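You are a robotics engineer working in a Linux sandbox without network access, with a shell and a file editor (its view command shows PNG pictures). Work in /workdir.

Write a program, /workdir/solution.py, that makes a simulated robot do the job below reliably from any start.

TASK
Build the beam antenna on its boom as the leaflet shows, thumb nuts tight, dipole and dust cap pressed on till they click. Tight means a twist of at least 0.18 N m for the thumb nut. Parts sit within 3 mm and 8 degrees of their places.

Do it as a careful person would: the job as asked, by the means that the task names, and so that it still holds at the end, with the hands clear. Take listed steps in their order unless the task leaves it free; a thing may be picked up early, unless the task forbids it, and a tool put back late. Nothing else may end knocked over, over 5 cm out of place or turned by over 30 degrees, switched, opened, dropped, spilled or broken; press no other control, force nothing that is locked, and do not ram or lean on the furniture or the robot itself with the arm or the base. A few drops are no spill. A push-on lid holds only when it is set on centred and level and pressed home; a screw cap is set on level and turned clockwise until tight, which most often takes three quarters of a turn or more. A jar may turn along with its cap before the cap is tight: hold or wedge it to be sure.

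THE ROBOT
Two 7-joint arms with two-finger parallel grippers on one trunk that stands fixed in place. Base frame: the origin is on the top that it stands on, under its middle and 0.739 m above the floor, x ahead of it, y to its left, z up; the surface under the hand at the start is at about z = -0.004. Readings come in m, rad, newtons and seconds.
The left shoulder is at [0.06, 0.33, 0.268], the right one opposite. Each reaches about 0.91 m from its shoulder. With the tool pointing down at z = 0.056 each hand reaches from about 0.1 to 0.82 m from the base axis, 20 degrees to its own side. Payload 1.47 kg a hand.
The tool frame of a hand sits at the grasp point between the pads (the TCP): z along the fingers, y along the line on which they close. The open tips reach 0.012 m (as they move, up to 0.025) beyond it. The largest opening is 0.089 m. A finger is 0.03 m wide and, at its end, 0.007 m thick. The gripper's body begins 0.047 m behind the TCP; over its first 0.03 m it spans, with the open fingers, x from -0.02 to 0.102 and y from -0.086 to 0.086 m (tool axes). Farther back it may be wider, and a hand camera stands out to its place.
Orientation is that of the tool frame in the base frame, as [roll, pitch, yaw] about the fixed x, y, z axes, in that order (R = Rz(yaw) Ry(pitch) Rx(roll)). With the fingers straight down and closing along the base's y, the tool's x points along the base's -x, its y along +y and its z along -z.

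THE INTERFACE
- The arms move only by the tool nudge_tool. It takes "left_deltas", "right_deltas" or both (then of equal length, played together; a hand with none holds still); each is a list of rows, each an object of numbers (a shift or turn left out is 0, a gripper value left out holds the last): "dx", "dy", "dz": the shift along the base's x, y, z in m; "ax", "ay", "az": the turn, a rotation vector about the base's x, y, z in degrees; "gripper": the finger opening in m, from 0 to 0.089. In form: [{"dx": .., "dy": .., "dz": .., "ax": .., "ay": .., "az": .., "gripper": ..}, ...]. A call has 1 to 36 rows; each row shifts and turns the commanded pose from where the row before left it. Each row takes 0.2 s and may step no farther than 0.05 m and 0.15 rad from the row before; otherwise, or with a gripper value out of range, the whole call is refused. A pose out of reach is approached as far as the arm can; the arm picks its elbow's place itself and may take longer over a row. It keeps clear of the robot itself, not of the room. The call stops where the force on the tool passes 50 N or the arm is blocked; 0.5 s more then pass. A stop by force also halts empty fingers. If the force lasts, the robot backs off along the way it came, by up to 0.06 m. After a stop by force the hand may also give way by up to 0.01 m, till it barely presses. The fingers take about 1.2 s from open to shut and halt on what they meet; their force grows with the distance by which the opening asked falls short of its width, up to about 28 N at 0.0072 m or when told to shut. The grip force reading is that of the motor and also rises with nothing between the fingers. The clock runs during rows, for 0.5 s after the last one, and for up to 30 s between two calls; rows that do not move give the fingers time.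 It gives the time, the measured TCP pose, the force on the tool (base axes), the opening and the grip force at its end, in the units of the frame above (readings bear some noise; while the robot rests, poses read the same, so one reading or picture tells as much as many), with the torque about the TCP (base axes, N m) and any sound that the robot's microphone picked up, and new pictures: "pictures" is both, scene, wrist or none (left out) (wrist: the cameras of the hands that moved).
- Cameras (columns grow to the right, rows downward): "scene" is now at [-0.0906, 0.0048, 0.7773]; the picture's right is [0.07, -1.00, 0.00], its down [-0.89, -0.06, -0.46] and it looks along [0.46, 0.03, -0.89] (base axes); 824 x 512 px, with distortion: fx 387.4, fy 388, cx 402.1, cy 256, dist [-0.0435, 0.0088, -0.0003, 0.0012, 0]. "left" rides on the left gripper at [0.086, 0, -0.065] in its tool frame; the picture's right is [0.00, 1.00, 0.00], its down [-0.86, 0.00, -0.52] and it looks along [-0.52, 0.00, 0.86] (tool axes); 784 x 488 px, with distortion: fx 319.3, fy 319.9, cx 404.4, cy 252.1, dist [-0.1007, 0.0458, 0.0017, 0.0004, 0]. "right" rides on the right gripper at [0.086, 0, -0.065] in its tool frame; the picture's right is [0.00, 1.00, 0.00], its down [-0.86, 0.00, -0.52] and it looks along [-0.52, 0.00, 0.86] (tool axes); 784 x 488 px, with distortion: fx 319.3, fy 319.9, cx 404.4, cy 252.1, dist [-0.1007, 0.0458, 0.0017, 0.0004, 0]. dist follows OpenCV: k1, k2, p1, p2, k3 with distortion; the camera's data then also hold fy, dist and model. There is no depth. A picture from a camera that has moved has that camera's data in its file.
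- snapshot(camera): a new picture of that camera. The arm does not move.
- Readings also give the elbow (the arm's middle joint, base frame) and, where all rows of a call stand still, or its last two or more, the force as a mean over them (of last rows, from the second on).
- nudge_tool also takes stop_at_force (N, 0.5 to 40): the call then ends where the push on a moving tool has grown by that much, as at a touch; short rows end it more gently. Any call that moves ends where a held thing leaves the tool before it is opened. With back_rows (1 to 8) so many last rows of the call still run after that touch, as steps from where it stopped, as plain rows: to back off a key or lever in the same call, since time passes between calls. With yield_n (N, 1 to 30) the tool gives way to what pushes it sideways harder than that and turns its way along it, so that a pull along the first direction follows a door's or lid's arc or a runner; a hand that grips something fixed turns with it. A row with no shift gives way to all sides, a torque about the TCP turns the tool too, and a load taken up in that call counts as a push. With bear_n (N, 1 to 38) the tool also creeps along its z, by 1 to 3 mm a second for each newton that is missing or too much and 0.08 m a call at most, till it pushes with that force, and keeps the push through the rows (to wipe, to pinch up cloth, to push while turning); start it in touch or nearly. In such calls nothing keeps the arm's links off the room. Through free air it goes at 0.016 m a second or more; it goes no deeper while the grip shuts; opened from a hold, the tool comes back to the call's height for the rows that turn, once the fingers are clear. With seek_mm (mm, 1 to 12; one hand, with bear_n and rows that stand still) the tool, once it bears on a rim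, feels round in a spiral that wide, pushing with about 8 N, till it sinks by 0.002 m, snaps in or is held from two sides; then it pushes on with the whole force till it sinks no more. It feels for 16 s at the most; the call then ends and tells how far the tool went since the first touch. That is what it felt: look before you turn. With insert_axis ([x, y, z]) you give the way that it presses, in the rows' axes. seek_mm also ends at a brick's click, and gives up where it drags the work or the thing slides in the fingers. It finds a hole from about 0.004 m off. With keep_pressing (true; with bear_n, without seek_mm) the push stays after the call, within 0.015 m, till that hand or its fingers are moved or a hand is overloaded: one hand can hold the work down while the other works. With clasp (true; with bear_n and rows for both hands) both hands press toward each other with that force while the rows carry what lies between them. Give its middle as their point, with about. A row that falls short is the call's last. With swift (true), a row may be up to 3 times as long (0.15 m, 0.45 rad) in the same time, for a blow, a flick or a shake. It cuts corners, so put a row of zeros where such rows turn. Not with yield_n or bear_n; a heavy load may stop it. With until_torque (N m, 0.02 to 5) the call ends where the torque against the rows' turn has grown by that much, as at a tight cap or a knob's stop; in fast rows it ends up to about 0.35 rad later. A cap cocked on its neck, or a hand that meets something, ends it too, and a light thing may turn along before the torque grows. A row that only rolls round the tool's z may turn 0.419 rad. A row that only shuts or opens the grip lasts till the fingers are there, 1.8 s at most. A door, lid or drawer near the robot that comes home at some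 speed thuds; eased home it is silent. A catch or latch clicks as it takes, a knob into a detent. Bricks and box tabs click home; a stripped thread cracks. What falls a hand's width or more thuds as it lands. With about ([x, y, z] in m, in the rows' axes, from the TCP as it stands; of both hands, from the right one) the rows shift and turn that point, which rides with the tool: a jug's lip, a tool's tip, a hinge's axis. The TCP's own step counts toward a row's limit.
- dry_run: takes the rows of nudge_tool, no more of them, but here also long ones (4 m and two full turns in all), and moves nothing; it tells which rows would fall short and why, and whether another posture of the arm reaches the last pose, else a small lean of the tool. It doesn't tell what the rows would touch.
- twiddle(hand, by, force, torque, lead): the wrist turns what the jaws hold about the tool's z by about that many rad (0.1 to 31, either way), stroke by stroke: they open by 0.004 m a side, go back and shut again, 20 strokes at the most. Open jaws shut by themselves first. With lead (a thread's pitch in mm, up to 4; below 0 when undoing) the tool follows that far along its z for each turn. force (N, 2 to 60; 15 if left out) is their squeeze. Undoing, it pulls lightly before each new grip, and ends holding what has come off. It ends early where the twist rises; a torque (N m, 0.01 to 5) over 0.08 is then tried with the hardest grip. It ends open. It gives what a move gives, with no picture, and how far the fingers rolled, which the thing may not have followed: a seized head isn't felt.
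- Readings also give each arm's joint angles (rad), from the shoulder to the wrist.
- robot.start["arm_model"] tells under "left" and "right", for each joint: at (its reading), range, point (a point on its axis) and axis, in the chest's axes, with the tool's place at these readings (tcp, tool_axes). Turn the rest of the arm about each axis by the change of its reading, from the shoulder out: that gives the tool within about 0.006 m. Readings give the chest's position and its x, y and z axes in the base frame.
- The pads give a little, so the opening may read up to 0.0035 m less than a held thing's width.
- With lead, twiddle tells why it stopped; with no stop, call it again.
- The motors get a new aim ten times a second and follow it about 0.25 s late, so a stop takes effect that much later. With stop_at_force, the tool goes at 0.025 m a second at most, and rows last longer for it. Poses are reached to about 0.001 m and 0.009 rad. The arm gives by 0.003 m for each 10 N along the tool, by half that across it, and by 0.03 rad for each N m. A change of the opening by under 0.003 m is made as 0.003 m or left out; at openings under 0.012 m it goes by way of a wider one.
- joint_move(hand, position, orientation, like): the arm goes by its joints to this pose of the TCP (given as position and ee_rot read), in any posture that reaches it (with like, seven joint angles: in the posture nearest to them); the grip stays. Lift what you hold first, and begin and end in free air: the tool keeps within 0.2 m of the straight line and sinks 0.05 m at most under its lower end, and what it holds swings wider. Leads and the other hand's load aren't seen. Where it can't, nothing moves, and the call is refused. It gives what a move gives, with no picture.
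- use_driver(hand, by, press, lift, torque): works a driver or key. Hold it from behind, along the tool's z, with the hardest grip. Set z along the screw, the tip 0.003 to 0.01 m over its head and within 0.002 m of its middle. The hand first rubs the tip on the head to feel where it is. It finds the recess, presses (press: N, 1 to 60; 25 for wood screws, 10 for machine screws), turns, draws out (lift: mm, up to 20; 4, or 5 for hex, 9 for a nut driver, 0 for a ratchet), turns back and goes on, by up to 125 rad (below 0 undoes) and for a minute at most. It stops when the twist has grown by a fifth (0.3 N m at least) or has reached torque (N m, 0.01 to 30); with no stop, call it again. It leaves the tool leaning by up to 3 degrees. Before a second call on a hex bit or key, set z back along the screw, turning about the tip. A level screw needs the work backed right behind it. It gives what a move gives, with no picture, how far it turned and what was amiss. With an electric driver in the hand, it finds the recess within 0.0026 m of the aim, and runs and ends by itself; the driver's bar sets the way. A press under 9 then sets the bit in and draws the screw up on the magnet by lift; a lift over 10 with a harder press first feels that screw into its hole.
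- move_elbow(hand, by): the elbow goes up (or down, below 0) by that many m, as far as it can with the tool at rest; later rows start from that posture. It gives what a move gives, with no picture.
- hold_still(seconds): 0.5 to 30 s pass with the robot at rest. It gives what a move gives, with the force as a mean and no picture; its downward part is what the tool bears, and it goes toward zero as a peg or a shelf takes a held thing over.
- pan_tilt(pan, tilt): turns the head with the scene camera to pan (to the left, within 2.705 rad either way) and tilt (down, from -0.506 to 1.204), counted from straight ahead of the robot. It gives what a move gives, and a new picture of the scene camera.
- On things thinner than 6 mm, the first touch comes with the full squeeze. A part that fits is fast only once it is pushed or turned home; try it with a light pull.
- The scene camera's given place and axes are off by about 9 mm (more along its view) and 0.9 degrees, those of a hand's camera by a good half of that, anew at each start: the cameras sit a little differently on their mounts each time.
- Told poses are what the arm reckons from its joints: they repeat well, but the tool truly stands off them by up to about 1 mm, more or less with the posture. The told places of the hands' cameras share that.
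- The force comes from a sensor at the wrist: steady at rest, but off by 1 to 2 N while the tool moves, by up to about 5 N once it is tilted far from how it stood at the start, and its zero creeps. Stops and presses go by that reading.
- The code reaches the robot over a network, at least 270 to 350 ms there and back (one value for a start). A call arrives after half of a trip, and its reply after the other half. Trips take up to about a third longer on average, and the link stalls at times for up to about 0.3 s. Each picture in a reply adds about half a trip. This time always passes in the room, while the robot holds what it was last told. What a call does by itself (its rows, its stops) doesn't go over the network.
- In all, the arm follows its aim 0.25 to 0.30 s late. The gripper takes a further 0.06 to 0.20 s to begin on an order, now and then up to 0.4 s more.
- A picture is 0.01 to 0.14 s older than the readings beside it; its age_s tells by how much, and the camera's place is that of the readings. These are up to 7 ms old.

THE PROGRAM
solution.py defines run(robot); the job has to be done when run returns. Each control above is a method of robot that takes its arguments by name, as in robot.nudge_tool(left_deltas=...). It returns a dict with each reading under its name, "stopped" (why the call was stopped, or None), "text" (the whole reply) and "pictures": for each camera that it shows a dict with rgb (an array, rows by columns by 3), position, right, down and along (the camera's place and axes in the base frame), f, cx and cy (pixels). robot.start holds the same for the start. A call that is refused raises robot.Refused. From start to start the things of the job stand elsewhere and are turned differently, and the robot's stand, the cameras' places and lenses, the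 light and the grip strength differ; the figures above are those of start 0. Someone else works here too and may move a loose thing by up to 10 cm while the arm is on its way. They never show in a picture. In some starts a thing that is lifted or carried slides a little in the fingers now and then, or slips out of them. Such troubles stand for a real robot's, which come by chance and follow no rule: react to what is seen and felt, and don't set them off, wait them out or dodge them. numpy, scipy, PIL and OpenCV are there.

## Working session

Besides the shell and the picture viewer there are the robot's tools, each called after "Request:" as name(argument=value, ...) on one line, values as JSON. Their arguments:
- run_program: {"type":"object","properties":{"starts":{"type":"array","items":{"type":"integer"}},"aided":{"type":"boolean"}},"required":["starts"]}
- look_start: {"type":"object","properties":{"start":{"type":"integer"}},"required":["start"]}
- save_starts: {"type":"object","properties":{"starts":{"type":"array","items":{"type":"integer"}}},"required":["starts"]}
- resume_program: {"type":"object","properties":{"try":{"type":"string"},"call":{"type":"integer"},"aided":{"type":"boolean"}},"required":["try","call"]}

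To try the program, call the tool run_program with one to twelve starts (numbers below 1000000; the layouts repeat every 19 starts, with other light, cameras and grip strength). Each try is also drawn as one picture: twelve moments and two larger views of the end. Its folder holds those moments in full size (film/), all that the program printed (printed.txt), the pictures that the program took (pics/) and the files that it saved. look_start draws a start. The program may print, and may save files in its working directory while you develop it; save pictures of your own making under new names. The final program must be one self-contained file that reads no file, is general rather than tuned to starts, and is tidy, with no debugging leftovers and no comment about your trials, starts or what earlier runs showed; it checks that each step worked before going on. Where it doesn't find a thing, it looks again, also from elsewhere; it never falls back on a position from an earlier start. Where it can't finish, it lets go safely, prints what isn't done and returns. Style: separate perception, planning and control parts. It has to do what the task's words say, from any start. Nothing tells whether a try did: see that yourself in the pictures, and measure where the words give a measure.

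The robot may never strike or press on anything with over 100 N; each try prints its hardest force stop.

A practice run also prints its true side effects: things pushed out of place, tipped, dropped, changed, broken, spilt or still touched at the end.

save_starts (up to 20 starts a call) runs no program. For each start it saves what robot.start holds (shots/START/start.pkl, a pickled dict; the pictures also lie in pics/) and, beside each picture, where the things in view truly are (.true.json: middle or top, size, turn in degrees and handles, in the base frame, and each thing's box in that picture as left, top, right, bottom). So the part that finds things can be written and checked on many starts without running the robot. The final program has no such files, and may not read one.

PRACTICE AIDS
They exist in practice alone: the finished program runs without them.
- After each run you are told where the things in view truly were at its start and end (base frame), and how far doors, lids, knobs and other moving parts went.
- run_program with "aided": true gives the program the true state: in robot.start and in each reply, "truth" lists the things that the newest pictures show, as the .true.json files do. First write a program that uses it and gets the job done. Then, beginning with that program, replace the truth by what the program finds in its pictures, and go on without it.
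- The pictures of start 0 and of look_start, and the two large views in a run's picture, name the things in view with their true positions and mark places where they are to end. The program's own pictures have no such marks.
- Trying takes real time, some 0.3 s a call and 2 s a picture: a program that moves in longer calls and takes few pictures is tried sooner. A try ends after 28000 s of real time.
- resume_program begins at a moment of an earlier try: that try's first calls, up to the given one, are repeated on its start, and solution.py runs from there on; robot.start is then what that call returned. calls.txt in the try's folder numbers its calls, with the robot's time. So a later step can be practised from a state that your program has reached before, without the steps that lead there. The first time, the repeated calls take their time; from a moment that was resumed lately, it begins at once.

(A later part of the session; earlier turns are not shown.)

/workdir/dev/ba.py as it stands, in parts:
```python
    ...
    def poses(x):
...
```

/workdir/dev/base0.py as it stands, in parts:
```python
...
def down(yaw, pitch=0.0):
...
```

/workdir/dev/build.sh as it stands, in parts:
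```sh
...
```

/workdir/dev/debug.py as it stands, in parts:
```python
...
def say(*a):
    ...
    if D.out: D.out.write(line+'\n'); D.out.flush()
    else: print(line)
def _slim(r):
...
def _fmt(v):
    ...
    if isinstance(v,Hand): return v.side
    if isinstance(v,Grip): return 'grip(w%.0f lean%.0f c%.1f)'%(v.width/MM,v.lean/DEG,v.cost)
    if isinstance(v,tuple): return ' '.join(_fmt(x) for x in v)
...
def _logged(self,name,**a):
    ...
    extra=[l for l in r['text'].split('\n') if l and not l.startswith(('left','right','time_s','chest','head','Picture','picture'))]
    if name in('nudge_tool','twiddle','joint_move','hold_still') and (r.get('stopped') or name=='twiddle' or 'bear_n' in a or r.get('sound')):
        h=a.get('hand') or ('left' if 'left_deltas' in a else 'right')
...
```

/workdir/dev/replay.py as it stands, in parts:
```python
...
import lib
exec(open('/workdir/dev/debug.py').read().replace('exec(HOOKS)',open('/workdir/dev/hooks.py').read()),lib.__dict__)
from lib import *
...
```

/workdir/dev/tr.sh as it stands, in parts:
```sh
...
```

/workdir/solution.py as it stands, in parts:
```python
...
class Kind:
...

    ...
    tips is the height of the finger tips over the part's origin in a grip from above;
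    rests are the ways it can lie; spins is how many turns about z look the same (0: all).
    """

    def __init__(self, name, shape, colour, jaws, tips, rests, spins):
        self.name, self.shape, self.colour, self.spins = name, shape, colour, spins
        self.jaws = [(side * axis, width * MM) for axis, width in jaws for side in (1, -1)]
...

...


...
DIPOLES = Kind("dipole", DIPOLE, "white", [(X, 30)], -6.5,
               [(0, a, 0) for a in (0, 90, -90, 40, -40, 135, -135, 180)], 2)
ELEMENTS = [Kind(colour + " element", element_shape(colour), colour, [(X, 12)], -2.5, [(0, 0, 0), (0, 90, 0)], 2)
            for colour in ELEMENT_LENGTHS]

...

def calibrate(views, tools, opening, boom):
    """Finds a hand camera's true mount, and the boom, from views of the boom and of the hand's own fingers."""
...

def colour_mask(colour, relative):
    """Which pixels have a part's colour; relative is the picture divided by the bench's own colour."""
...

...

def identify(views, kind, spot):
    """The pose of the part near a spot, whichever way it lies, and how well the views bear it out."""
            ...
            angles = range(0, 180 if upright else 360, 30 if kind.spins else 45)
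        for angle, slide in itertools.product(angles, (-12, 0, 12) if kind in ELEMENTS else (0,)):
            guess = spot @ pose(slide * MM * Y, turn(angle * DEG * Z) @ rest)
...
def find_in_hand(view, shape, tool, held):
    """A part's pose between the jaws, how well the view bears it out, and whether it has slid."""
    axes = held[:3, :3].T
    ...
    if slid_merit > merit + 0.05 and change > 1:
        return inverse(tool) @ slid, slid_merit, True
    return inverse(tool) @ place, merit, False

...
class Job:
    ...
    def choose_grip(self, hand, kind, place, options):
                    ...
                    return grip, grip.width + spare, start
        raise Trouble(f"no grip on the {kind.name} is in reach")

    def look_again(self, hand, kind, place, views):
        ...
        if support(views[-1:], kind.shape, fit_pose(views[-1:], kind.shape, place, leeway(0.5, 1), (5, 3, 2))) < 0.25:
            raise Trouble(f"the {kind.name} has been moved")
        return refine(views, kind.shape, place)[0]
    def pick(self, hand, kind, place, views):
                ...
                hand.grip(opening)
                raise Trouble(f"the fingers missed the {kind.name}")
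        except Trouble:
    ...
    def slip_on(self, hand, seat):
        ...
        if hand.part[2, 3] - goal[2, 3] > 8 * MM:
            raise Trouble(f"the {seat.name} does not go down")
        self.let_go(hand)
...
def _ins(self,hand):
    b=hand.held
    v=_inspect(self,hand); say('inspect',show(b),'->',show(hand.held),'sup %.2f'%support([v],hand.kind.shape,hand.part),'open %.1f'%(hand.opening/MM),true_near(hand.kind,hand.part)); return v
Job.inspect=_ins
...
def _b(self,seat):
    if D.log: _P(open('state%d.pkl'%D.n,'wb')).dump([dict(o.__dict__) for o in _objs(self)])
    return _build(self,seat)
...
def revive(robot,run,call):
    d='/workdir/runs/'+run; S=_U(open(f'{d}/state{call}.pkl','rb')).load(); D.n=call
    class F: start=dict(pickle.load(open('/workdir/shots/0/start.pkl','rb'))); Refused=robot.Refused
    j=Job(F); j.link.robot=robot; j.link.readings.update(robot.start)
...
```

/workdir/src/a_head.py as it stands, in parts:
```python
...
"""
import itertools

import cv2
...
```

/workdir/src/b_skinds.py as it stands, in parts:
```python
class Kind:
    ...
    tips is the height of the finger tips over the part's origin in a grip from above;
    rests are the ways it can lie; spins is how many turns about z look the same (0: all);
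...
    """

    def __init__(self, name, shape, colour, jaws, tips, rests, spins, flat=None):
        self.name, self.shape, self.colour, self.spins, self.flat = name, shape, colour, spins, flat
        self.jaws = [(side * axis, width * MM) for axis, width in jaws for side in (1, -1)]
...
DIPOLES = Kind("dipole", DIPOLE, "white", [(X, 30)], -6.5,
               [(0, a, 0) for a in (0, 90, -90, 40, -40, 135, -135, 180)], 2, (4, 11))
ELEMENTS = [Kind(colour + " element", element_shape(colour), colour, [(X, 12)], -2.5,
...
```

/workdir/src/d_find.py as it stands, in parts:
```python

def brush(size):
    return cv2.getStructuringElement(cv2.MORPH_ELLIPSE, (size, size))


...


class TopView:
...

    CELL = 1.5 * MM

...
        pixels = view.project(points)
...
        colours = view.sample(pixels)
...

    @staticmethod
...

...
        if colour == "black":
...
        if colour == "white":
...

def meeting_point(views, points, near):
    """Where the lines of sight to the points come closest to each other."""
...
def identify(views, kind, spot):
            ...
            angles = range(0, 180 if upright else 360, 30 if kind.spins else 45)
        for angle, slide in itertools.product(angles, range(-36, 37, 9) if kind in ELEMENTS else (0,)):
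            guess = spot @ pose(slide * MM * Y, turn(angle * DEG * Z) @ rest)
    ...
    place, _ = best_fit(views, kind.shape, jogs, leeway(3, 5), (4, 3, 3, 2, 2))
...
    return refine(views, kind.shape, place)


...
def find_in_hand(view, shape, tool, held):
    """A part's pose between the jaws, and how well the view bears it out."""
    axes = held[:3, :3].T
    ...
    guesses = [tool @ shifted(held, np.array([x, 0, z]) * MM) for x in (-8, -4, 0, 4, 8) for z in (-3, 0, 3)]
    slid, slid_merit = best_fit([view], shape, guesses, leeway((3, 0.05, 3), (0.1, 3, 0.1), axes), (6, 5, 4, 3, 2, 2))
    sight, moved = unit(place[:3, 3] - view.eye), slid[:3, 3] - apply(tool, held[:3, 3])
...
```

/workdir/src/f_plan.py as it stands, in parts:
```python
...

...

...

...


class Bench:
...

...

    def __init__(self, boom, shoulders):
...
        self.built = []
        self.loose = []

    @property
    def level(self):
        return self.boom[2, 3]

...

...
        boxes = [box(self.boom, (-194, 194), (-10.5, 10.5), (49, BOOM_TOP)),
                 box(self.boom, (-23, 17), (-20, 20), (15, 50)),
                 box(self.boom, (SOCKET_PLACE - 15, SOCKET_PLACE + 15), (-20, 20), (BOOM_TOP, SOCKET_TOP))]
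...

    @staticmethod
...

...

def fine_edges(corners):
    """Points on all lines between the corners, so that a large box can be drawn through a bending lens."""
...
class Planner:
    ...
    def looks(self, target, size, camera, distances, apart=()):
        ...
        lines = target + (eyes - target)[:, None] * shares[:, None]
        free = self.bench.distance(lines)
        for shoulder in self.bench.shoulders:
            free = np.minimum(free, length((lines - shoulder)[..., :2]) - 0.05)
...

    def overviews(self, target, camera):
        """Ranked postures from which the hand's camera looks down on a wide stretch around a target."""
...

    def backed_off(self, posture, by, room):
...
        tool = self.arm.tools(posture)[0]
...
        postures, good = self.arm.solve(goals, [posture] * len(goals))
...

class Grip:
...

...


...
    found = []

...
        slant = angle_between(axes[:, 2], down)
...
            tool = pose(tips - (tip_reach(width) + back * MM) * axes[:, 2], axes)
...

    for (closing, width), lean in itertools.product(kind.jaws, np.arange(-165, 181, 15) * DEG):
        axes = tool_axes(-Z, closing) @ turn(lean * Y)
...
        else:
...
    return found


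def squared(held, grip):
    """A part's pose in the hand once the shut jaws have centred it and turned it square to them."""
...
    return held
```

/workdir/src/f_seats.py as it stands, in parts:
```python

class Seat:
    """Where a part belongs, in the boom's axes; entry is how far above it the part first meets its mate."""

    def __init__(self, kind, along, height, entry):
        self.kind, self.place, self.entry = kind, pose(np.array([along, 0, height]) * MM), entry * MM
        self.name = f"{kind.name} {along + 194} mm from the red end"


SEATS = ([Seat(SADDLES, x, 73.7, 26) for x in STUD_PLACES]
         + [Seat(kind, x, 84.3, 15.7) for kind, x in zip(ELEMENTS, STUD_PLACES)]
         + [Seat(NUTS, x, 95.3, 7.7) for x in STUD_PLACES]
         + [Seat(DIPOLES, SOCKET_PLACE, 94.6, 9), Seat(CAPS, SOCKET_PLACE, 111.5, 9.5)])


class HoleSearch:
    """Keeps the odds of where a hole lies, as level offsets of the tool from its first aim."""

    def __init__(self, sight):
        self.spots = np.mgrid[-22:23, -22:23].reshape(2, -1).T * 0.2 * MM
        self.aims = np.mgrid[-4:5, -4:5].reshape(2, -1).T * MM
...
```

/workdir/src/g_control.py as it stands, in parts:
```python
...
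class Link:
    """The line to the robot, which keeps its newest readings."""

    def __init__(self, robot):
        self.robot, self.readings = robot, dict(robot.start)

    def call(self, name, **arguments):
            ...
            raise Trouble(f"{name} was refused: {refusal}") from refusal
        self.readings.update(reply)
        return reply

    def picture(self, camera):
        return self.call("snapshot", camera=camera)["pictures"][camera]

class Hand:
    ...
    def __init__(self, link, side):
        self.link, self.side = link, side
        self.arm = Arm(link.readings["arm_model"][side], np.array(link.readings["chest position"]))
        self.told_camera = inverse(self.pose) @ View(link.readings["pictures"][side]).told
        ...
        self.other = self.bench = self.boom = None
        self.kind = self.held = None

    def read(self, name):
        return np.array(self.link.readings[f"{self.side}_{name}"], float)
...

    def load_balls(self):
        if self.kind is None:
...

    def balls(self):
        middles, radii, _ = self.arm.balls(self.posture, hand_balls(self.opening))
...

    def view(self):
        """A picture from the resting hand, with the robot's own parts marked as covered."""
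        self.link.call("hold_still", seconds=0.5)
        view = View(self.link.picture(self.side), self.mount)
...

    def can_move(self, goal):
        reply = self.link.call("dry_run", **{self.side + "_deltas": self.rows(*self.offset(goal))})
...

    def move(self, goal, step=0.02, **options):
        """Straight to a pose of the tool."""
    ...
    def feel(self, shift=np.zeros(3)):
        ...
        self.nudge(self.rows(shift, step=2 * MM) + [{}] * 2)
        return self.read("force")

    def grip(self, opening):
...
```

```bash
cd /workdir
python - <<'E'
p='/workdir/src/d_find.py'; s=open(p).read()
a=s.index("def colour_mask"); b=s.index("def meeting_point")
s=s[:a]+'''def brush(size):
    return cv2.getStructuringElement(cv2.MORPH_ELLIPSE, (size, size))


def ring(radius):
    return cv2.circle(np.zeros((2 * radius + 1,) * 2, np.uint8), (radius, radius), radius, 1)


class TopView:
    """A view redrawn from straight above, with only what lies in the open."""

    CELL = 1.5 * MM

    def __init__(self, view, bench):
        self.view, self.level = view, bench.level
        self.frame = bench.frame @ pose([bench.X_RANGE[0], bench.Y_RANGE[0], 12 * MM])
        x, y = np.meshgrid(*[np.arange(0, high - low, self.CELL) for low, high in (bench.X_RANGE, bench.Y_RANGE)])
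        points = apply(self.frame, np.stack([x, y, 0 * x], -1))
        pixels = view.project(points)
        steep = unit(view.eye - points)[..., 2] > 0.42
        furniture, dark, foot = [view.sample(pixels, mask) > 0 for mask in bench.masks(view)]
        self.open = view.shows(pixels) & steep & ~furniture
        self.bare, self.foot = self.open & ~dark, self.open & foot
        colours = view.sample(pixels)
        self.relative = colours / self._usual(colours[self.bare])
        grey = self.relative.mean(-1)
        ground = cv2.medianBlur(np.where(self.bare, np.clip(100 * grey, 60, 255), 100).astype(np.uint8), 55) / 100
        self.shade = grey / np.where(self.foot, self._usual(grey[self.foot]), ground)
        self.coloured = self.relative.max(-1) > 1.45 * self.relative.min(-1) + 0.08

    @staticmethod
    def _usual(values):
        return np.maximum(np.median(values, 0), 0.01) if len(values) else 1.0

    def mask(self, colour):
        """Which cells have a part's colour, taken against the bench's own."""
        r, g, b = np.moveaxis(self.relative, -1, 0)
        if colour == "black":
            return (self.shade < 0.72) & ~self.coloured & (self.bare | self.foot)
        if colour == "white":
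            return (self.shade > 1.25) & ~self.coloured & (g > 1.05)
        if colour == "brass":
            around = cv2.erode(self.shade, ring(5))
            glinting = (around > 1.15) & (around > self.shade + 0.3) & (cv2.erode(g, ring(5)) > 1.1)
            return (((g > 1.3 * b) & (r > 0.95 * g) & (r < 1.5 * g) & (r > 0.8) & (b > 0.22 * r))
                    | (cv2.dilate(glinting.astype(np.uint8), brush(15)) > 0))
        if colour == "orange":
            return (r > 1.6 * g) & (g > 1.2 * b) & (r > 0.9)
        if colour == "red":
            return (r > 2.6 * g) & (g < 1.5 * b + 0.08) & (r > 0.5)
        if colour == "gold":
            return (g > 2.2 * b) & (r > g) & (r < 1.8 * g) & (r > 0.8)
        if colour == "green":
            return (g > 1.6 * r) & (g > 1.3 * b) & (g > 0.4)
        return (b > 1.8 * r) & (b > 1.3 * g) & (b > 0.5)

    def sees(self, point):
        """Whether a part at this place would show."""
        cell = apply(inverse(self.frame), self.view.on_level(self.view.project(point), self.frame[2, 3]))
        cells = cell[:2] / self.CELL + np.array([[(0, 0), (9, 0), (-9, 0), (0, 9), (0, -9)]])
        return self.view.sample(cells, self.bare.astype(np.uint8)).all()

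    def spots(self, kind):
        """Patches that may be such a part: a level pose with y along the patch, and how well it suits, up to 1."""
        mask = (self.mask(kind.colour) & self.open).astype(np.uint8)
        slim = kind in ELEMENTS or kind is NUTS
        if kind is not DIPOLES:
            mask = cv2.morphologyEx(mask, cv2.MORPH_CLOSE, brush(7))
        solid = cv2.morphologyEx(mask, cv2.MORPH_OPEN, brush(3 if slim else 9))
        size = np.sort(np.ptp(kind.shape.pieces[0], axis=0))
        usual = 1.25 * size[1] * size[2] / self.CELL ** 2
        count, _, stats, middles = cv2.connectedComponentsWithStats(solid)
        found = []
        for share, middle in zip(stats[1:, cv2.CC_STAT_AREA] / usual, middles[1:]):
            if not 0.2 < share < 3:
                continue
            angle, suits = self._longest_line(mask, middle) if kind.long else (0, self._plain_around(middle))
            suits = suits ** 3 * min(1.0, 1.5 * share, 1.7 / share) ** 2
            if suits > 0.03:
                place = self.frame @ pose([*middle * self.CELL, 0], turn((angle - np.pi / 2) * Z))
                place[:3, 3] = self.view.on_level(self.view.project(place[:3, 3]), self.level + (24 if kind.long else 10) * MM)
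                found.append((place, suits))
        return found

    def _plain_around(self, middle):
        cells = middle + rod(np.zeros(3), Z, 0.025 / self.CELL)[None, :24, :2]
        return 1 - 0.6 * min(1.0, 2 * self.view.sample(cells, (self.coloured & self.open).astype(np.float32)).mean())

    def _longest_line(self, mask, middle):
        angles = np.arange(0, np.pi, 2 * DEG)
        steps = np.arange(-0.07, 0.07, self.CELL) / self.CELL
        lines = middle + steps[:, None] * np.c_[np.cos(angles), np.sin(angles)][:, None]
        filled = self.view.sample(lines, cv2.dilate(mask, brush(13)).astype(np.float32)).mean(1)
        smooth = sum((9 - abs(k)) * np.roll(filled, k) for k in range(-8, 9))
        return angles[smooth.argmax()], filled.max()


'''+s[b:]
s=s.replace("(-12, 0, 12) if kind in ELEMENTS else (0,)","range(-36, 37, 9) if kind in ELEMENTS else (0,)")
s=s.replace('''    return refine(views, kind.shape, place)
''','''    if kind in ELEMENTS and place[2, 2] < 0:
        place = place @ pose(axes=turn(np.pi * Y))
    return refine(views, kind.shape, place)
''')
s=s.replace("how well the views bear it out, and whether it has slid","and how well the view bears it out").replace("how well the view bears it out, and whether it has slid","and how well the view bears it out").replace("slid_merit, True","slid_merit").replace("merit, False","merit")
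open(p,'w').write(s)

p='/workdir/src/f_plan.py'; s=open(p).read()
a=s.index("class Bench:"); b=s.index("def fine_edges")
s=s[:a]+'''class Sighting:
    """A place where a loose part seems to lie; each view that agrees adds to its votes."""

    def __init__(self, kind, place, votes):
        self.kind, self.place, self.votes = kind, place, votes

    def is_at(self, kind, place):
        return self.kind is kind and length(self.place[:2, 3] - place[:2, 3]) < (0.06 if kind.long else 0.022)


class Bench:
    """What is known to stand on the bench. Its frame is where the boom first stood, square to the wall."""

    X_RANGE, Y_RANGE = (-0.53, 0.59), (-0.42, 0.35)

    def __init__(self, boom, shoulders):
        self.frame = self.boom = boom
        self.shoulders = shoulders
        self.leaflet = self.board = None
        self.built = []
        self.loose = []

    @property
    def level(self):
        return self.boom[2, 3]

    def foot_box(self):
        return box(self.boom, (-113, 107), (-60, 60), (0, 15))

    def boom_boxes(self):
        boxes = [box(self.boom, (-194, 194), (-10.5, 10.5), (49, BOOM_TOP)),
                 box(self.boom, (-23, 17), (-20, 20), (15, 50)),
                 box(self.boom, (SOCKET_PLACE - 15, SOCKET_PLACE + 15), (-20, 20), (BOOM_TOP, SOCKET_TOP))]
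        boxes += [box(self.boom, (x - 3, x + 3), (-3, 3), (BOOM_TOP, STUD_TOP)) for x in STUD_PLACES]
        return boxes + [self.part_box(seat.kind, self.boom @ seat.place) for seat in self.built]

    @staticmethod
    def mast_boxes():
        return [box(np.eye(4), (-55, 55), (-55, 55), (-10, 25)), box(np.eye(4), (-60, 75), (-28, 28), (25, 135)),
                box(pose(0.12 * Z, turn(-9.5 * DEG * Y)), (-30, 25), (-25, 25), (0, 400))]

    def leaflet_boxes(self):
        panel = self.leaflet @ pose(-96 * MM * Y, turn(62.1 * DEG * X))
        return [box(panel, (-211, 211), (0, 299), (-3, 2)), box(self.leaflet, (-211, 211), (-96, 97), (0, 2)),
                box(self.leaflet, (-110, 110), (0, 97), (0, 170))]

    @staticmethod
    def part_box(kind, place):
        corners = kind.shape.corners / MM
        return box(place, *np.c_[corners.min(0), corners.max(0)])

    def obstacles(self):
        """The wall, the neighbouring jobs, the head and everything that has been found."""
        boxes = [box(self.frame, (-2000, 2000), (358, 900), (0, 2000)),
                 box(self.frame, (660, 1500), (-350, 360), (0, 200)),
                 box(self.frame, (820, 1500), (150, 360), (0, 280)),
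                 box(self.frame, (-1500, -518), (-110, 140), (0, 40)),
                 box(self.frame, (-555, -515), (65, 115), (0, 92)),
                 box(self.frame, (-1500, -760), (-200, 140), (0, 100)),
                 box(self.frame, (-1500, -700), (140, 360), (0, 280)),
                 box(np.eye(4), (-170, -20), (-60, 60), (450, 860)),
                 box(self.board, (-95, 95), (-100, 100), (0, 8)), self.foot_box()]
        boxes += self.boom_boxes() + self.mast_boxes() + self.leaflet_boxes()
        return boxes + [self.part_box(s.kind, s.place) for s in self.loose if s.votes > 1.2]

    def distance(self, points):
        """How far points are from the bench top and from all on it."""
        return np.minimum(points[..., 2] - self.level, box_distance(self.obstacles(), points))

    def masks(self, view):
        """Pixels that show tall furniture; those that show dark plates; and those on top of the boom's foot."""
        plates = [box(pose([*s[:2], self.level]), (-88, 72), (-72, 72), (0, 6)) for s in self.shoulders]
        groups = (self.boom_boxes() + self.mast_boxes() + self.leaflet_boxes(), plates + [self.foot_box()],
                  [box(self.boom, (-107, 101), (-54, 54), (14, 15))])
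        return [view.silhouette([fine_edges(box_corners(b)) for b in boxes], np.eye(4), 2) for boxes in groups]

    def note(self, top):
        """Takes in what a top view shows, and doubts what it should show but does not."""
        confirmed = []
        for kind in {seat.kind for seat in SEATS if seat not in self.built}:
            for place, suits in top.spots(kind):
                sighting = next((s for s in self.loose if s.is_at(kind, place)), None)
                if sighting is None:
                    sighting = Sighting(kind, place, 0)
                    self.loose.append(sighting)
                if 3 * suits > 0.8 * sighting.votes:
                    sighting.place = place
                sighting.votes = max(sighting.votes, min(sighting.votes + suits, 3 * suits))
                confirmed.append(sighting)
        for sighting in self.loose:
            if sighting not in confirmed and top.sees(sighting.place[:3, 3]):
                sighting.votes -= 1
        self.loose = [s for s in self.loose if s.votes > 0]

    def forget(self, kind, place):
        """Drops the sightings that a part with this pose accounts for."""
        def within(sighting):
            return kind.shape.distance(apply(inverse(place), sighting.place[None, :3, 3]))[0] < 6 * MM
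        self.loose = [s for s in self.loose if not s.is_at(kind, place) and not within(s)]

    def expect(self, kind, place):
        self.forget(kind, place)
        self.loose.append(Sighting(kind, place, 3.5))


def box_distance(boxes, points):
    nearest = np.inf
    for frame, half in boxes:
        over = np.abs((points - frame[:3, 3]) @ frame[:3, :3]) - half
        outside = np.maximum(over, 0)
        depth = np.minimum(np.maximum(np.maximum(over[..., 0], over[..., 1]), over[..., 2]), 0)
        nearest = np.minimum(nearest, np.sqrt(np.einsum("...i,...i", outside, outside)) + depth)
    return nearest


'''+s[b:]
a=s.index("class Grip:")
s=s[:a]+'''class Grip:
    """A way to hold a part: the tool's pose in the part's axes, and the part's width there."""

    def __init__(self, tool, width, cost):
        self.tool, self.width, self.cost = tool, width, cost


def grips(kind, down):
    """Ways to take a part as it lies; down is given in its axes."""
    found = []

    def add(axes, tips, width, cost):
        slant = angle_between(axes[:, 2], down)
        for back in (0, 1.5, 3, 4.5) if slant < 52 * DEG else ():
            tool = pose(tips - (tip_reach(width) + back * MM) * axes[:, 2], axes)
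            found.append(Grip(tool, width, cost + 0.5 * slant + abs(axes[:, 1] @ down) + 0.1 * back ** 2))

    for (closing, width), lean in itertools.product(kind.jaws, np.arange(-165, 181, 15) * DEG):
        axes = tool_axes(-Z, closing) @ turn(lean * Y)
        if lean == 0:
            add(axes, kind.tips * Z, width, 20 * width)
        else:
            tips = min(-kind.tips + MM, 4 * MM) * axes[:, 2] + np.clip(14 * np.sin(lean), -7, 7) * MM * axes[:, 0]
            add(axes, tips, width, 2.5 + abs(lean) + 6 * (-130 * DEG < lean < -50 * DEG))
    if kind.flat:
        for end, edge, lean in itertools.product((1, -1), (1, -1), (0, -15, -30)):
            axes = tool_axes(edge * X, edge * end * Z) @ turn(lean * DEG * Y)
            thickness, reach = kind.flat
            add(axes, np.array([edge * reach, end * 56, -0.5]) * MM, thickness * MM, 6 - lean / 20)
    return found


def squared(held, grip):
    """A part's pose in the hand once the shut jaws have centred it and turned it square to them."""
    pads = pose(0.018 * Z)
    held = pads @ pose(axes=align(held[:3, :3] @ grip.tool[:3, 1], Y)) @ inverse(pads) @ held
    held[1, 3] = inverse(grip.tool)[1, 3]
    return held
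'''
s=s.replace('''    def backed_off(self, posture, by, room):
        """The posture from which the tool goes straight ahead by so much to this one; None if that way is not clear."""
        tool = self.arm.tools(posture)[0]
        goals = np.array([tool @ pose(-d * Z) for d in np.linspace(0, by, 8)])''','''    def backed_off(self, posture, by, room):
        """The posture after a straight shift of the tool; None if that way is not clear."""
        tool = self.arm.tools(posture)[0]
        goals = np.array([shifted(tool, share * by) for share in np.linspace(0, 1, 8)])''')
open(p,'w').write(s)

p='/workdir/src/b_skinds.py'; s=open(p).read()
s=s.replace('''look the same (0: all).
''','''look the same (0: all);
    flat is the thickness of a long part's ends, and how far past their middle the tips reach from the edge.
''').replace("rests, spins):","rests, spins, flat=None):").replace("self.spins = name, shape, colour, spins","self.spins, self.flat = name, shape, colour, spins, flat")
s=s.replace("135, -135, 180)], 2)","135, -135, 180)], 2, (4, 11))").replace('''[(X, 12)], -2.5, [(0, 0, 0), (0, 90, 0)], 2)
            for colour in ELEMENT_LENGTHS]''','''[(X, 12)], -2.5,
                 [(0, 0, 0), (0, 90, 0)], 2, (8, 3)) for colour in ELEMENT_LENGTHS]''')
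open(p,'w').write(s)
E
cd dev; python - <<'E'
from replay import *
L=load('013'); print([l[2]['left_force'] for l in L[-12:]])
E
```

```text
[[-0.1, -4.1, -10.2], [-1.6, -3.9, -7.7], [-3.1, -3.8, -5.1], [0.0, -5.7, -13.3], [-1.6, 1.2, -10.5], [0.6, 0.5, -10.7], [1.1, 2.2, -9.7], [0.6, 5.4, -8.4], [-2.1, 5.2, -7.3], [-0.4, 4.4, -6.8], [-1.8, 4.7, -4.3], [1.1, 1.6, -10.7]]
```

```bash
cd /workdir && python - <<'E'
p='/workdir/src/g_control.py'; s=open(p).read()
s=s.replace('''keeps its newest readings."""''','''keeps its newest readings and the sounds that it has heard."""''').replace("self.robot, self.readings = robot, dict(robot.start)","self.robot, self.readings, self.sounds = robot, dict(robot.start), \"\"")
s=s.replace('''        self.readings.update(reply)
''','''        self.readings.update(reply)
        self.sounds += str(reply.get("heard", ""))
''')
s=s.replace("        self.kind = self.held = None\n\n    def read","        self.kind = self.held = self.width = None\n\n    def read")
s=s.replace('''    def load_balls(self):''','''    def has_lost_part(self):
        return self.kind is not None and self.opening < max(self.width - 5 * MM, 0.3 * self.width)

    def load_balls(self):''')
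a=s.index("    def balls(self):"); b=s.index("    def view(self):")
s=s[:a]+'''    def balls(self, posture=None, loaded=True):
        on_tool = np.r_[hand_balls(self.opening), self.load_balls()[:None if loaded else 0]]
        middles, radii, _ = self.arm.balls(self.posture if posture is None else posture, on_tool)
        return middles[0], radii

    def planner(self, opening=None, other_balls=None):
        """For the hand as it is, or for the empty hand with that opening."""
        load = self.load_balls()[:None if opening is None else 0]
        return Planner(self.arm, self.bench, self.posture, self.opening if opening is None else opening,
                       load, other_balls or self.other.balls())

'''+s[b:]
a=s.index("    def can_move("); b=s.index("    def move(")
s=s[:a]+s[b:]
s=s.replace('''        return self.read("force")

''','''        return self.read("mean force")

    def ease(self, free, push, allowed=2.5):
        """Gives way to a sideways push; free is the force reading out of touch. Gives the push that is left."""
        for _ in range(3):
            if length(push[:2]) < allowed:
                break
            push = self.feel(np.round(0.9 * unit(push * [1, 1, 0])) * MM) - free
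        return push

    def approach(self, goal):
        """Straight to a pose, giving up at a touch."""
        stopped = self.move(goal, 5 * MM, stop_at_force=6)["stopped"]
        if stopped:
            raise Trouble(f"the {self.side} hand stopped: {stopped}")
        self.settle(goal)

''')
s=s.replace("        self.kind = self.held = None\n\n    def travel","        self.kind = self.held = self.width = None\n\n    def travel")
open(p,'w').write(s)

p='/workdir/src/f_plan.py'; s=open(p).read()
s=s.replace("        self.loose = []\n\n    @property","        self.loose = []\n        self.clutter = False\n\n    @property")
s=s.replace('''        confirmed = []
''','''        self.clutter = np.where(top.open, top.coloured, self.clutter)
        confirmed = []
''')
s=s.replace('''def box_distance(''','''def free_spots(bench, room):
    """Points on the bare bench with this much room around them."""
    cells = np.mgrid[0:bench.clutter.shape[1]:30, 0:bench.clutter.shape[0]:30].reshape(2, -1).T
    clutter = np.pad(cv2.erode(bench.clutter.astype(np.uint8), brush(5)), 1, constant_values=1)
    clear = cv2.distanceTransform(1 - clutter, cv2.DIST_L2, 3)[cells[:, 1], cells[:, 0]] * TopView.CELL
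    points = apply(bench.frame, np.c_[cells * TopView.CELL + [bench.X_RANGE[0], bench.Y_RANGE[0]], 0 * clear])
    clear = np.minimum(clear, box_distance(bench.obstacles(), points))
    for shoulder in bench.shoulders:
        clear = np.minimum(clear, length((points - shoulder)[:, :2]) - 0.17)
    return points[(clear > room) & (points[:, 0] > 0.12)]


def box_distance(''')
s+='''

def laying_poses(kind, held, spots):
    """Poses, with their costs, in which a held part can be let go over the spots; upright is best."""
    found = []
    for tilt, cost in ((0, 0), (12, 0.5), (-12, 0.5), (24, 1.5), (-24, 1.5), (90, 5), (-90, 5), (180, 12)):
        axis = held[1, :3] if abs(held[1, 2]) < 0.5 else Y
        for spot, angle, drop in itertools.product(spots, range(0, 360, 45), (3, 7)):
            axes = turn(angle * DEG * Z) @ turn(tilt * DEG * axis)
            height = drop * MM - (kind.shape.corners @ axes[2]).min()
            if height < 0.04 and (axes @ held[2, :3])[2] < -0.4:
                found.append((pose(spot + height * Z, axes), cost + drop / 5))
    return found


def passing_poses(held, boom, toward):
    """Poses, with their costs, in which a part held by its flat end turns its top to the other hand."""
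    found = []
    for along, across, height, swing, tilt in itertools.product(
            (0, -0.08, 0.08), (-0.06, 0), (0.17, 0.22, 0.28), (0, -25, 25, -50, 50), (45, 30, 60)):
        outward = bearing(toward + swing * DEG)
        top = np.sin(tilt * DEG) * outward + np.cos(tilt * DEG) * Z
        axes = tool_axes(top, np.cross(Z, outward))
        if (axes @ held[2, :3])[2] > 0:
            axes = axes @ turn(np.pi * Z)
        place = apply(boom, [0, across, height]) * [1, 0, 1] + along * Y
        found.append((pose(place, axes), 5 * height + abs(swing) / 100 + abs(tilt - 45) / 50))
    return found
'''
open(p,'w').write(s)

p='/workdir/src/f_seats.py'; s=open(p).read()
a=s.index("class Seat"); b=s.index("class HoleSearch")
s=s[:a]+'''class Seat:
    """Where a part belongs, in the boom's axes.

    Measured up from there, entry is where the part first meets its mate, and rest is where it may be let go.
    """

    def __init__(self, kind, along, height, entry, rest):
        self.kind, self.place = kind, pose(np.array([along, 0, height]) * MM)
        self.entry, self.rest = entry * MM, rest * MM
        self.name = f"{kind.name} {along + 194} mm from the red end"


SEATS = ([Seat(SADDLES, x, 73.7, 26, 6) for x in STUD_PLACES]
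         + [Seat(kind, x, 84, 16, 5) for kind, x in zip(ELEMENTS, STUD_PLACES)]
         + [Seat(NUTS, x, 95, 8, 6) for x in STUD_PLACES]
         + [Seat(DIPOLES, SOCKET_PLACE, 95, 9, 2), Seat(CAPS, SOCKET_PLACE, 111.9, 9.6, 1)])


'''+s[b:]
open(p,'w').write(s)

p='/workdir/src/d_scene.py'; s=open(p).read()
s+='''

def follow_boom(views, boom, span):
    """The boom after it may have been shifted by up to the span."""
    guesses = [boom]
    for view in views if span else ():
        rough, _ = scan(view, BOOM, boom, (span, span), 6 * MM, 20 * DEG, 2 * DEG)
        guesses.append(scan(view, BOOM, rough, (8 * MM, 8 * MM), 2 * MM, 2 * DEG, DEG)[0])
    return best_fit(views, BOOM, guesses, leeway((3, 3, 0.05), (0.01, 0.01, 1)), (10, 7, 4, 3, 2, 2))
'''
open(p,'w').write(s)
E
cat > src/h_job.py <<'E'


# ======================================================================
# The job
# ======================================================================

class Scout:
    """Takes the cameras where they are needed, and keeps the bench's record."""

    def __init__(self, link, hands):
        self.link, self.hands = link, hands
        self.bench = None
        self.head_mount = np.eye(4)

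    def head_view(self, picture):
        view = View(picture, self.head_mount)
        for hand in self.hands:
            view.cover(*hand.balls())
        return view

    def head_views(self):
        for pan in (0, -0.5, 0.5):
            self.link.call("pan_tilt", pan=pan, tilt=1.08)
            self.link.call("hold_still", seconds=0.5)
            yield self.head_view(self.link.picture("scene"))

    def set_up(self):
        """Finds the boom and the furniture, measures the hand cameras' mounts, and surveys the bench."""
        for view in itertools.chain([self.head_view(self.link.readings["pictures"]["scene"])], self.head_views()):
            boom = find_boom(view)
            if boom is not None:
                break
        else:
            raise Trouble("the boom was not found")
        self.bench = Bench(levelled(boom), [hand.arm.shoulder for hand in self.hands])
        self._find_furniture(view)
        for hand in self.hands:
            hand.bench = self.bench
        for hand in self.hands:
            hand.other.park()
            self._calibrate(hand)
            self.bench.frame = self.bench.boom = hand.boom
            level_on_boom(view, hand.boom)
            self._find_furniture(view)
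            self.sweep(hand)
        self.head_mount = inverse(view.told) @ view.pose

    def _find_furniture(self, view):
        boom = self.bench.boom
        self.bench.leaflet = find_flat(view, LEAFLET, boom @ pose([-0.02, 0.24, 0]), (0.15, 0.15))
        self.bench.board = find_flat(view, BOARD, boom @ pose([0.33, 0.02, 0]), (0.12, 0.12))

    def _calibrate(self, hand):
        target = apply(self.bench.boom, 0.05 * Z)
        outward = heading(target - hand.arm.shoulder)
        views, tools = [], []
        for around, lean, distance in ((-135, 10, 0.24), (-60, 0, 0.22), (0, 25, 0.26), (60, 5, 0.2), (135, 15, 0.24),
                                       (90, 20, 0.3), (30, 10, 0.3), (-30, 10, 0.3), (-90, 20, 0.3)):
            postures = hand.planner().looks_from(target, hand.camera, outward + around * DEG, lean * DEG, distance)
            with contextlib.suppress(Trouble):
                hand.travel(postures)
                views.append(hand.view())
                tools.append(hand.pose)
            if len(views) >= 5:
                guess, _ = max((scan(view, BOOM, self.bench.boom, (0.03, 0.03), 3 * MM, 3 * DEG, DEG)
                                for view in views[-5:]), key=lambda found: found[1])
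                hand.mount, hand.boom = calibrate(views, tools, hand.opening, guess)
                if support(views, BOOM, hand.boom) > 0.55:
                    return
        raise Trouble(f"the {hand.side} camera does not show the boom clearly")

    def look(self, hand, postures):
        hand.travel(postures)
        top = TopView(hand.view(), self.bench)
        self.bench.note(top)
        return top

    def sweep(self, hand, targets=((0.08, -0.14), (0.12, 0.12), (0.4, 0.14), (0.4, -0.12))):
        """Looks over the hand's own half of the bench."""
        side = -np.sign(hand.arm.shoulder[1])
        for x, y in targets:
            with contextlib.suppress(Trouble):
                self.look(hand, hand.planner().overviews(apply(self.bench.frame, [side * x, y, 0]), hand.camera))

    def ready(self, hand):
        hand.other.park()
        if hand.kind is None and hand.opening < WIDE_OPEN - 4 * MM:
            hand.grip(WIDE_OPEN)

    def _searches(self):
        """Looks ever farther afield."""
        yield
        for view in self.head_views():
            self.bench.note(TopView(view, self.bench))
            yield
        for targets in (((0.05, -0.12), (0.25, 0), (0.05, 0.1)), ((0.42, 0.22), (0.45, -0.05), (0.45, -0.3), (0.15, -0.3))):
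            for hand in self.hands:
                self.ready(hand)
                self.sweep(hand, targets)
                yield

    def locate(self, kind):
        """Finds a loose part; gives the hand that is near it, its pose and that hand's views of it."""
        empty = []
        for round_, _ in enumerate(self._searches()):
            for _ in range(4):
                likely = [s for s in self.bench.loose if s.kind is kind and s.votes > 0.8 - 0.11 * round_
                          and not any(s.is_at(kind, place) for place in empty)]
                if not likely:
                    break
                spot = max(likely, key=lambda s: s.votes).place
                hand = min(self.hands, key=lambda h: length(h.arm.shoulder - spot[:3, 3]))
                found = self.examine(hand, kind, spot)
                if found:
                    return hand, *found
                self.bench.loose = [s for s in self.bench.loose if not s.is_at(kind, spot)]
                empty.append(spot)
        raise Trouble(f"no loose {kind.name} was found")

    def examine(self, hand, kind, spot):
        """The pose of the part near a spot, seen from two sides, and those views; None if there is none."""
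        self.ready(hand)
        distances = (0.23, 0.28) if kind.long else (0.17, 0.21, 0.26)
        eyes, seen = [], []
        while len(eyes) < (5 if seen else 2):
            postures = hand.planner().looks(spot[:3, 3], 0.025, hand.camera, distances, eyes)
            if not postures:
                break
            top = self.look(hand, postures)
            eyes.append(top.view.eye)
            near = [(length(place[:2, 3] - spot[:2, 3]), suits, place) for place, suits in top.spots(kind)]
            near = [(far - 0.2 * suits, place) for far, suits, place in near if far < 0.15]
            if not near:
                continue
            spot = min(near, key=lambda n: n[0])[1]
            seen.append((top.view, spot[:3, 3]))
            if len(seen) > 1:
                views, points = zip(*seen[-2:])
                place, merit = identify(views, kind, pose(meeting_point(views, points, spot[:3, 3]), spot[:3, :3]))
                if merit > 0.65 - 0.05 * len(seen) and min(support([v], kind.shape, place) for v in views) > 0.3:
                    return place, list(views)
        return None

    def look_again(self, hand, kind, place, views):
        """The part's pose with one more view, which has to show that it is still there."""
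        views.append(hand.view())
        if best_fit(views[-1:], kind.shape, [place], leeway(1, 1.5), (7, 5, 3, 2))[1] < 0.28:
            self.bench.note(TopView(views[-1], self.bench))
            raise Trouble(f"the {kind.name} has been moved")
        return refine(views, kind.shape, place)[0]

    def _boom_view(self, hand, view, mask_built):
        parts = [(seat.kind, hand.boom @ seat.place) for seat in self.bench.built if mask_built]
        for kind, place in parts + ([(hand.kind, hand.part)] if hand.kind else []):
            view.blocked |= view.silhouette(kind.shape.pieces, place, 4)
        return view

    def boom_in(self, hand, view, seat):
        """The boom as this close view has it; None if it is no longer where it was."""
        boom, merit = follow_boom([self._boom_view(hand, view, True)], hand.boom, 0)
        shift = step_between(hand.boom @ seat.place, boom @ seat.place)[:3]
        return boom if merit > 0.35 and length(shift) < 2.5 * MM else None

    def find_boom_again(self, hand):
        views = []
        for _ in range(4):
            eyes = [view.eye for view in views]
            hand.travel(hand.planner().looks(apply(hand.boom, 0.13 * Z), 0.01, hand.camera, (0.24, 0.3), eyes))
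            views.append(self._boom_view(hand, hand.view(), False))
            boom, merit = follow_boom(views[-3:], hand.boom, 0.12)
            if len(views) > 1 and merit > 0.4:
                hand.other.boom = boom @ inverse(hand.boom) @ hand.other.boom
                hand.boom = self.bench.boom = boom
                return
        raise Trouble("the boom was not found again")

    def on_seat(self, hand, seat):
        """How far above its seat the part stands, seen from where the hand is; None if it does not show there."""
        place = hand.boom @ seat.place
        guesses = [shifted(place, height * Z) for height in np.arange(0, seat.rest + 3 * MM, 2 * MM)]
        found, merit = best_fit([hand.view()], seat.kind.shape, guesses, leeway((0.2, 0.2, 2), (0.3, 0.3, 2)), (6, 4, 3, 2, 2))
        return found[2, 3] - place[2, 3] if merit > 0.3 else None

    def near_seat(self, hand, seat):
        """The pose of a part on or near its seat, seen from two sides, and those views; None if there is none."""
        self.ready(hand)
        place, views = hand.boom @ seat.place, []
        for _ in range(2):
            target = place[:3, 3] + 0.01 * Z
            hand.travel(hand.planner().looks(target, 0, hand.camera, (0.2, 0.25), [view.eye for view in views]))
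            views.append(hand.view())
        guesses = [place @ pose(height * Z, turn(angle * DEG * Z))
                   for height in np.arange(0, seat.entry + MM, 4 * MM) for angle in (0, -6, 6, -15, 15)]
        found, merit = best_fit(views, seat.kind.shape, guesses, leeway((1, 1, 3), 4), (7, 5, 3, 2, 2))
        return (found, views) if merit > 0.3 else None


class Handler:
    """Picks parts up, passes them from hand to hand and lays them down."""

    def __init__(self, scout):
        self.scout, self.bench = scout, scout.bench

    def fetch(self, kind):
        hand, place, views = self.scout.locate(kind)
        self.bench.forget(kind, place)
        if self._plan(hand, kind, place) is None and self._plan(hand.other, kind, place) is not None:
            hand = hand.other
            place, views = self.scout.examine(hand, kind, place) or (place, views)
        self.pick(hand, kind, place, views)
        return hand

    @staticmethod
    def _plan(hand, kind, place):
        """The best grip, the opening before it and the posture to start from; None if there is none."""
        options, found = grips(kind, -place[2, :3]), []
        for (spare, extra), width in itertools.product(((16, 0), (10, 1)), {grip.width for grip in options}):
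            some = [grip for grip in options if grip.width == width]
            planner = hand.planner(width + spare * MM)
            ranked = planner.ranked([place @ grip.tool for grip in some], [grip.cost + extra for grip in some], 1.2 * MM)
            found += [(cost, some[i], width + spare * MM, posture, planner) for cost, i, posture in ranked[:20]]
        for _, grip, opening, posture, planner in sorted(found, key=lambda f: f[0]):
            start = planner.backed_off(posture, -0.05 * (place @ grip.tool)[:3, 2], 1.2 * MM)
            if start is not None:
                return grip, opening, start
        return None

    def pick(self, hand, kind, place, views):
        self.bench.forget(kind, place)
        try:
            plan = self._plan(hand, kind, place)
            if plan is None:
                self.bench.doubt_around(place)
                raise Trouble(f"no grip on the {kind.name} is in reach")
            above = self._take(hand, kind, place, views, *plan)
        except Trouble:
            self.bench.expect(kind, place)
            raise
        hand.shift(4 * MM * Z)
        hand.move(above, 5 * MM, stop_at_force=12)
        self.inspect(hand)

    def _take(self, hand, kind, place, views, grip, opening, start):
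        """Goes in from the start posture and shuts the jaws on the part; gives the pose that it came from."""
        hand.grip(opening)
        hand.travel([start])
        above = hand.pose
        try:
            place = self.scout.look_again(hand, kind, place, views)
            hand.approach(place @ grip.tool)
            place = self.scout.look_again(hand, kind, place, views)
            if length(hand.offset(place @ grip.tool)[0]) > 1.5 * MM:
                hand.settle(place @ grip.tool)
            held = squared(inverse(hand.pose) @ place, grip)
            hand.grip(grip.width - 10 * MM)
            if abs(hand.opening - grip.width) > 2.5 * MM:
                hand.grip(opening)
                raise Trouble(f"the fingers missed the {kind.name}")
        except Trouble:
            hand.move(above)
            raise
        hand.kind, hand.held, hand.width = kind, held, grip.width
        return above

    def inspect(self, hand):
        """Finds how the part now sits in the hand; gives the view."""
        view = hand.view()
        if hand.has_lost_part():
            raise Trouble(f"the {hand.kind.name} slipped out of the fingers")
        held, merit = find_in_hand(view, hand.kind.shape, hand.pose, hand.held)
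        if merit < 0.25:
            raise Trouble(f"the {hand.kind.name} has shifted in the fingers")
        hand.held = held
        return view

    def pass_on(self, giver):
        """Lets the other hand take a part from above that this one holds by its flat end."""
        taker, kind = giver.other, giver.kind
        end = inverse(giver.held)[1, 3]
        grip = min((g for g in grips(kind, -Z) if g.tool[1, 0] * end < 0), key=lambda g: g.cost)
        opening = grip.width + 20 * MM
        places, costs = zip(*passing_poses(giver.held, giver.boom, heading(taker.arm.shoulder - giver.arm.shoulder)))
        for _, i, posture in giver.planner().ranked([place @ inverse(giver.held) for place in places], costs, 0.02):
            planner, tool = taker.planner(opening, giver.balls(posture, loaded=False)), places[i] @ grip.tool
            starts = [planner.backed_off(p, -0.06 * tool[:3, 2], 0.02)
                      for cost, _, p in planner.ranked([tool], [0], 0.02) if cost < 2.5]
            if starts and starts[0] is not None:
                break
        else:
            raise Trouble("the hands cannot meet")
        giver.travel([posture])
        self.inspect(giver)
        self._take(taker, kind, giver.part, [], grip, opening, starts[0])
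        giver.release(giver.width + 14 * MM)
        giver.shift(giver.pose[:3, :3] @ [0.02, 0, -0.06], 0.01)
        giver.park()
        self.inspect(taker)
        return taker

    def put_down(self, hand):
        """Lays the held part on a free spot of the bench, as nearly upright as the grip allows."""
        kind = hand.kind
        spots = free_spots(self.bench, kind.shape.radius + (0 if kind.long else 0.04))
        home = hand.arm.shoulder * [1, 0.4, 0] + 0.2 * X
        options = laying_poses(kind, hand.held, spots[np.argsort(length(spots - home))[:12:2]])
        planner = hand.planner(hand.width + 10 * MM)
        tools = [place @ inverse(hand.held) for place, _ in options]
        for _, i, posture in planner.ranked(tools, [cost for _, cost in options], 3 * MM)[:40] if options else ():
            start = planner.backed_off(posture, 0.05 * Z, 3 * MM)
            if start is not None:
                break
        else:
            raise Trouble(f"there is no place to lay the {kind.name} down")
        hand.travel([start])
        hand.move(shifted(tools[i], 6 * MM * Z), 3 * MM, stop_at_force=4)
        hand.move(shifted(tools[i], -8 * MM * Z), MM, stop_at_force=3)
        hand.release(hand.width + 10 * MM)
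        hand.shift(-0.02 * tools[i][:3, 2] + 0.03 * Z, 0.01)
        self.bench.expect(kind, options[i][0])


class Fitter:
    """Sets held parts on the boom and makes them fast."""

    def __init__(self, scout, handler):
        self.scout, self.handler, self.link = scout, handler, scout.link

    @staticmethod
    def _stances(hand, tools, opening, rise):
        """Ranked postures from which the tool can go straight down to one of the poses."""
        planner = hand.planner(opening)
        ranked = planner.ranked(tools, np.zeros(len(tools)), -0.5 * MM)[:6]
        starts = [planner.backed_off(posture, rise * Z, -MM) for _, _, posture in ranked]
        return [start for start in starts if start is not None]

    def stances(self, hand, seat):
        """Postures from which the part, as it is held, can be lowered onto its seat."""
        tools = [shifted(hand.boom @ place @ inverse(hand.held), seat.rest * Z) for place in seat.kind.alikes(seat.place)]
        return self._stances(hand, tools, hand.width + 4 * MM, seat.entry - seat.rest + 0.03)

    def _present(self, hand, seat, stances):
        """Brings the held part just short of its mate; gives the seat's height."""
        hand.travel(stances)
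        place = min(seat.kind.alikes(seat.place), key=lambda p: length(step_between(hand.boom @ p, hand.part)[3:]))
        hand.approach(shifted(hand.boom @ place @ inverse(hand.held), (seat.entry + 16 * MM) * Z))
        seen = self.scout.boom_in(hand, self.handler.inspect(hand), seat)
        if seen is None:
            hand.shift(0.04 * Z)
            self.scout.find_boom_again(hand)
            raise Trouble("the boom has been moved")
        goal = stepped(hand.boom, step_between(hand.boom, seen) / 2) @ place
        hand.settle(shifted(goal @ inverse(hand.held), (seat.entry + 4 * MM) * Z))
        return goal[2, 3]

    @staticmethod
    def _dab(hand, free, floor):
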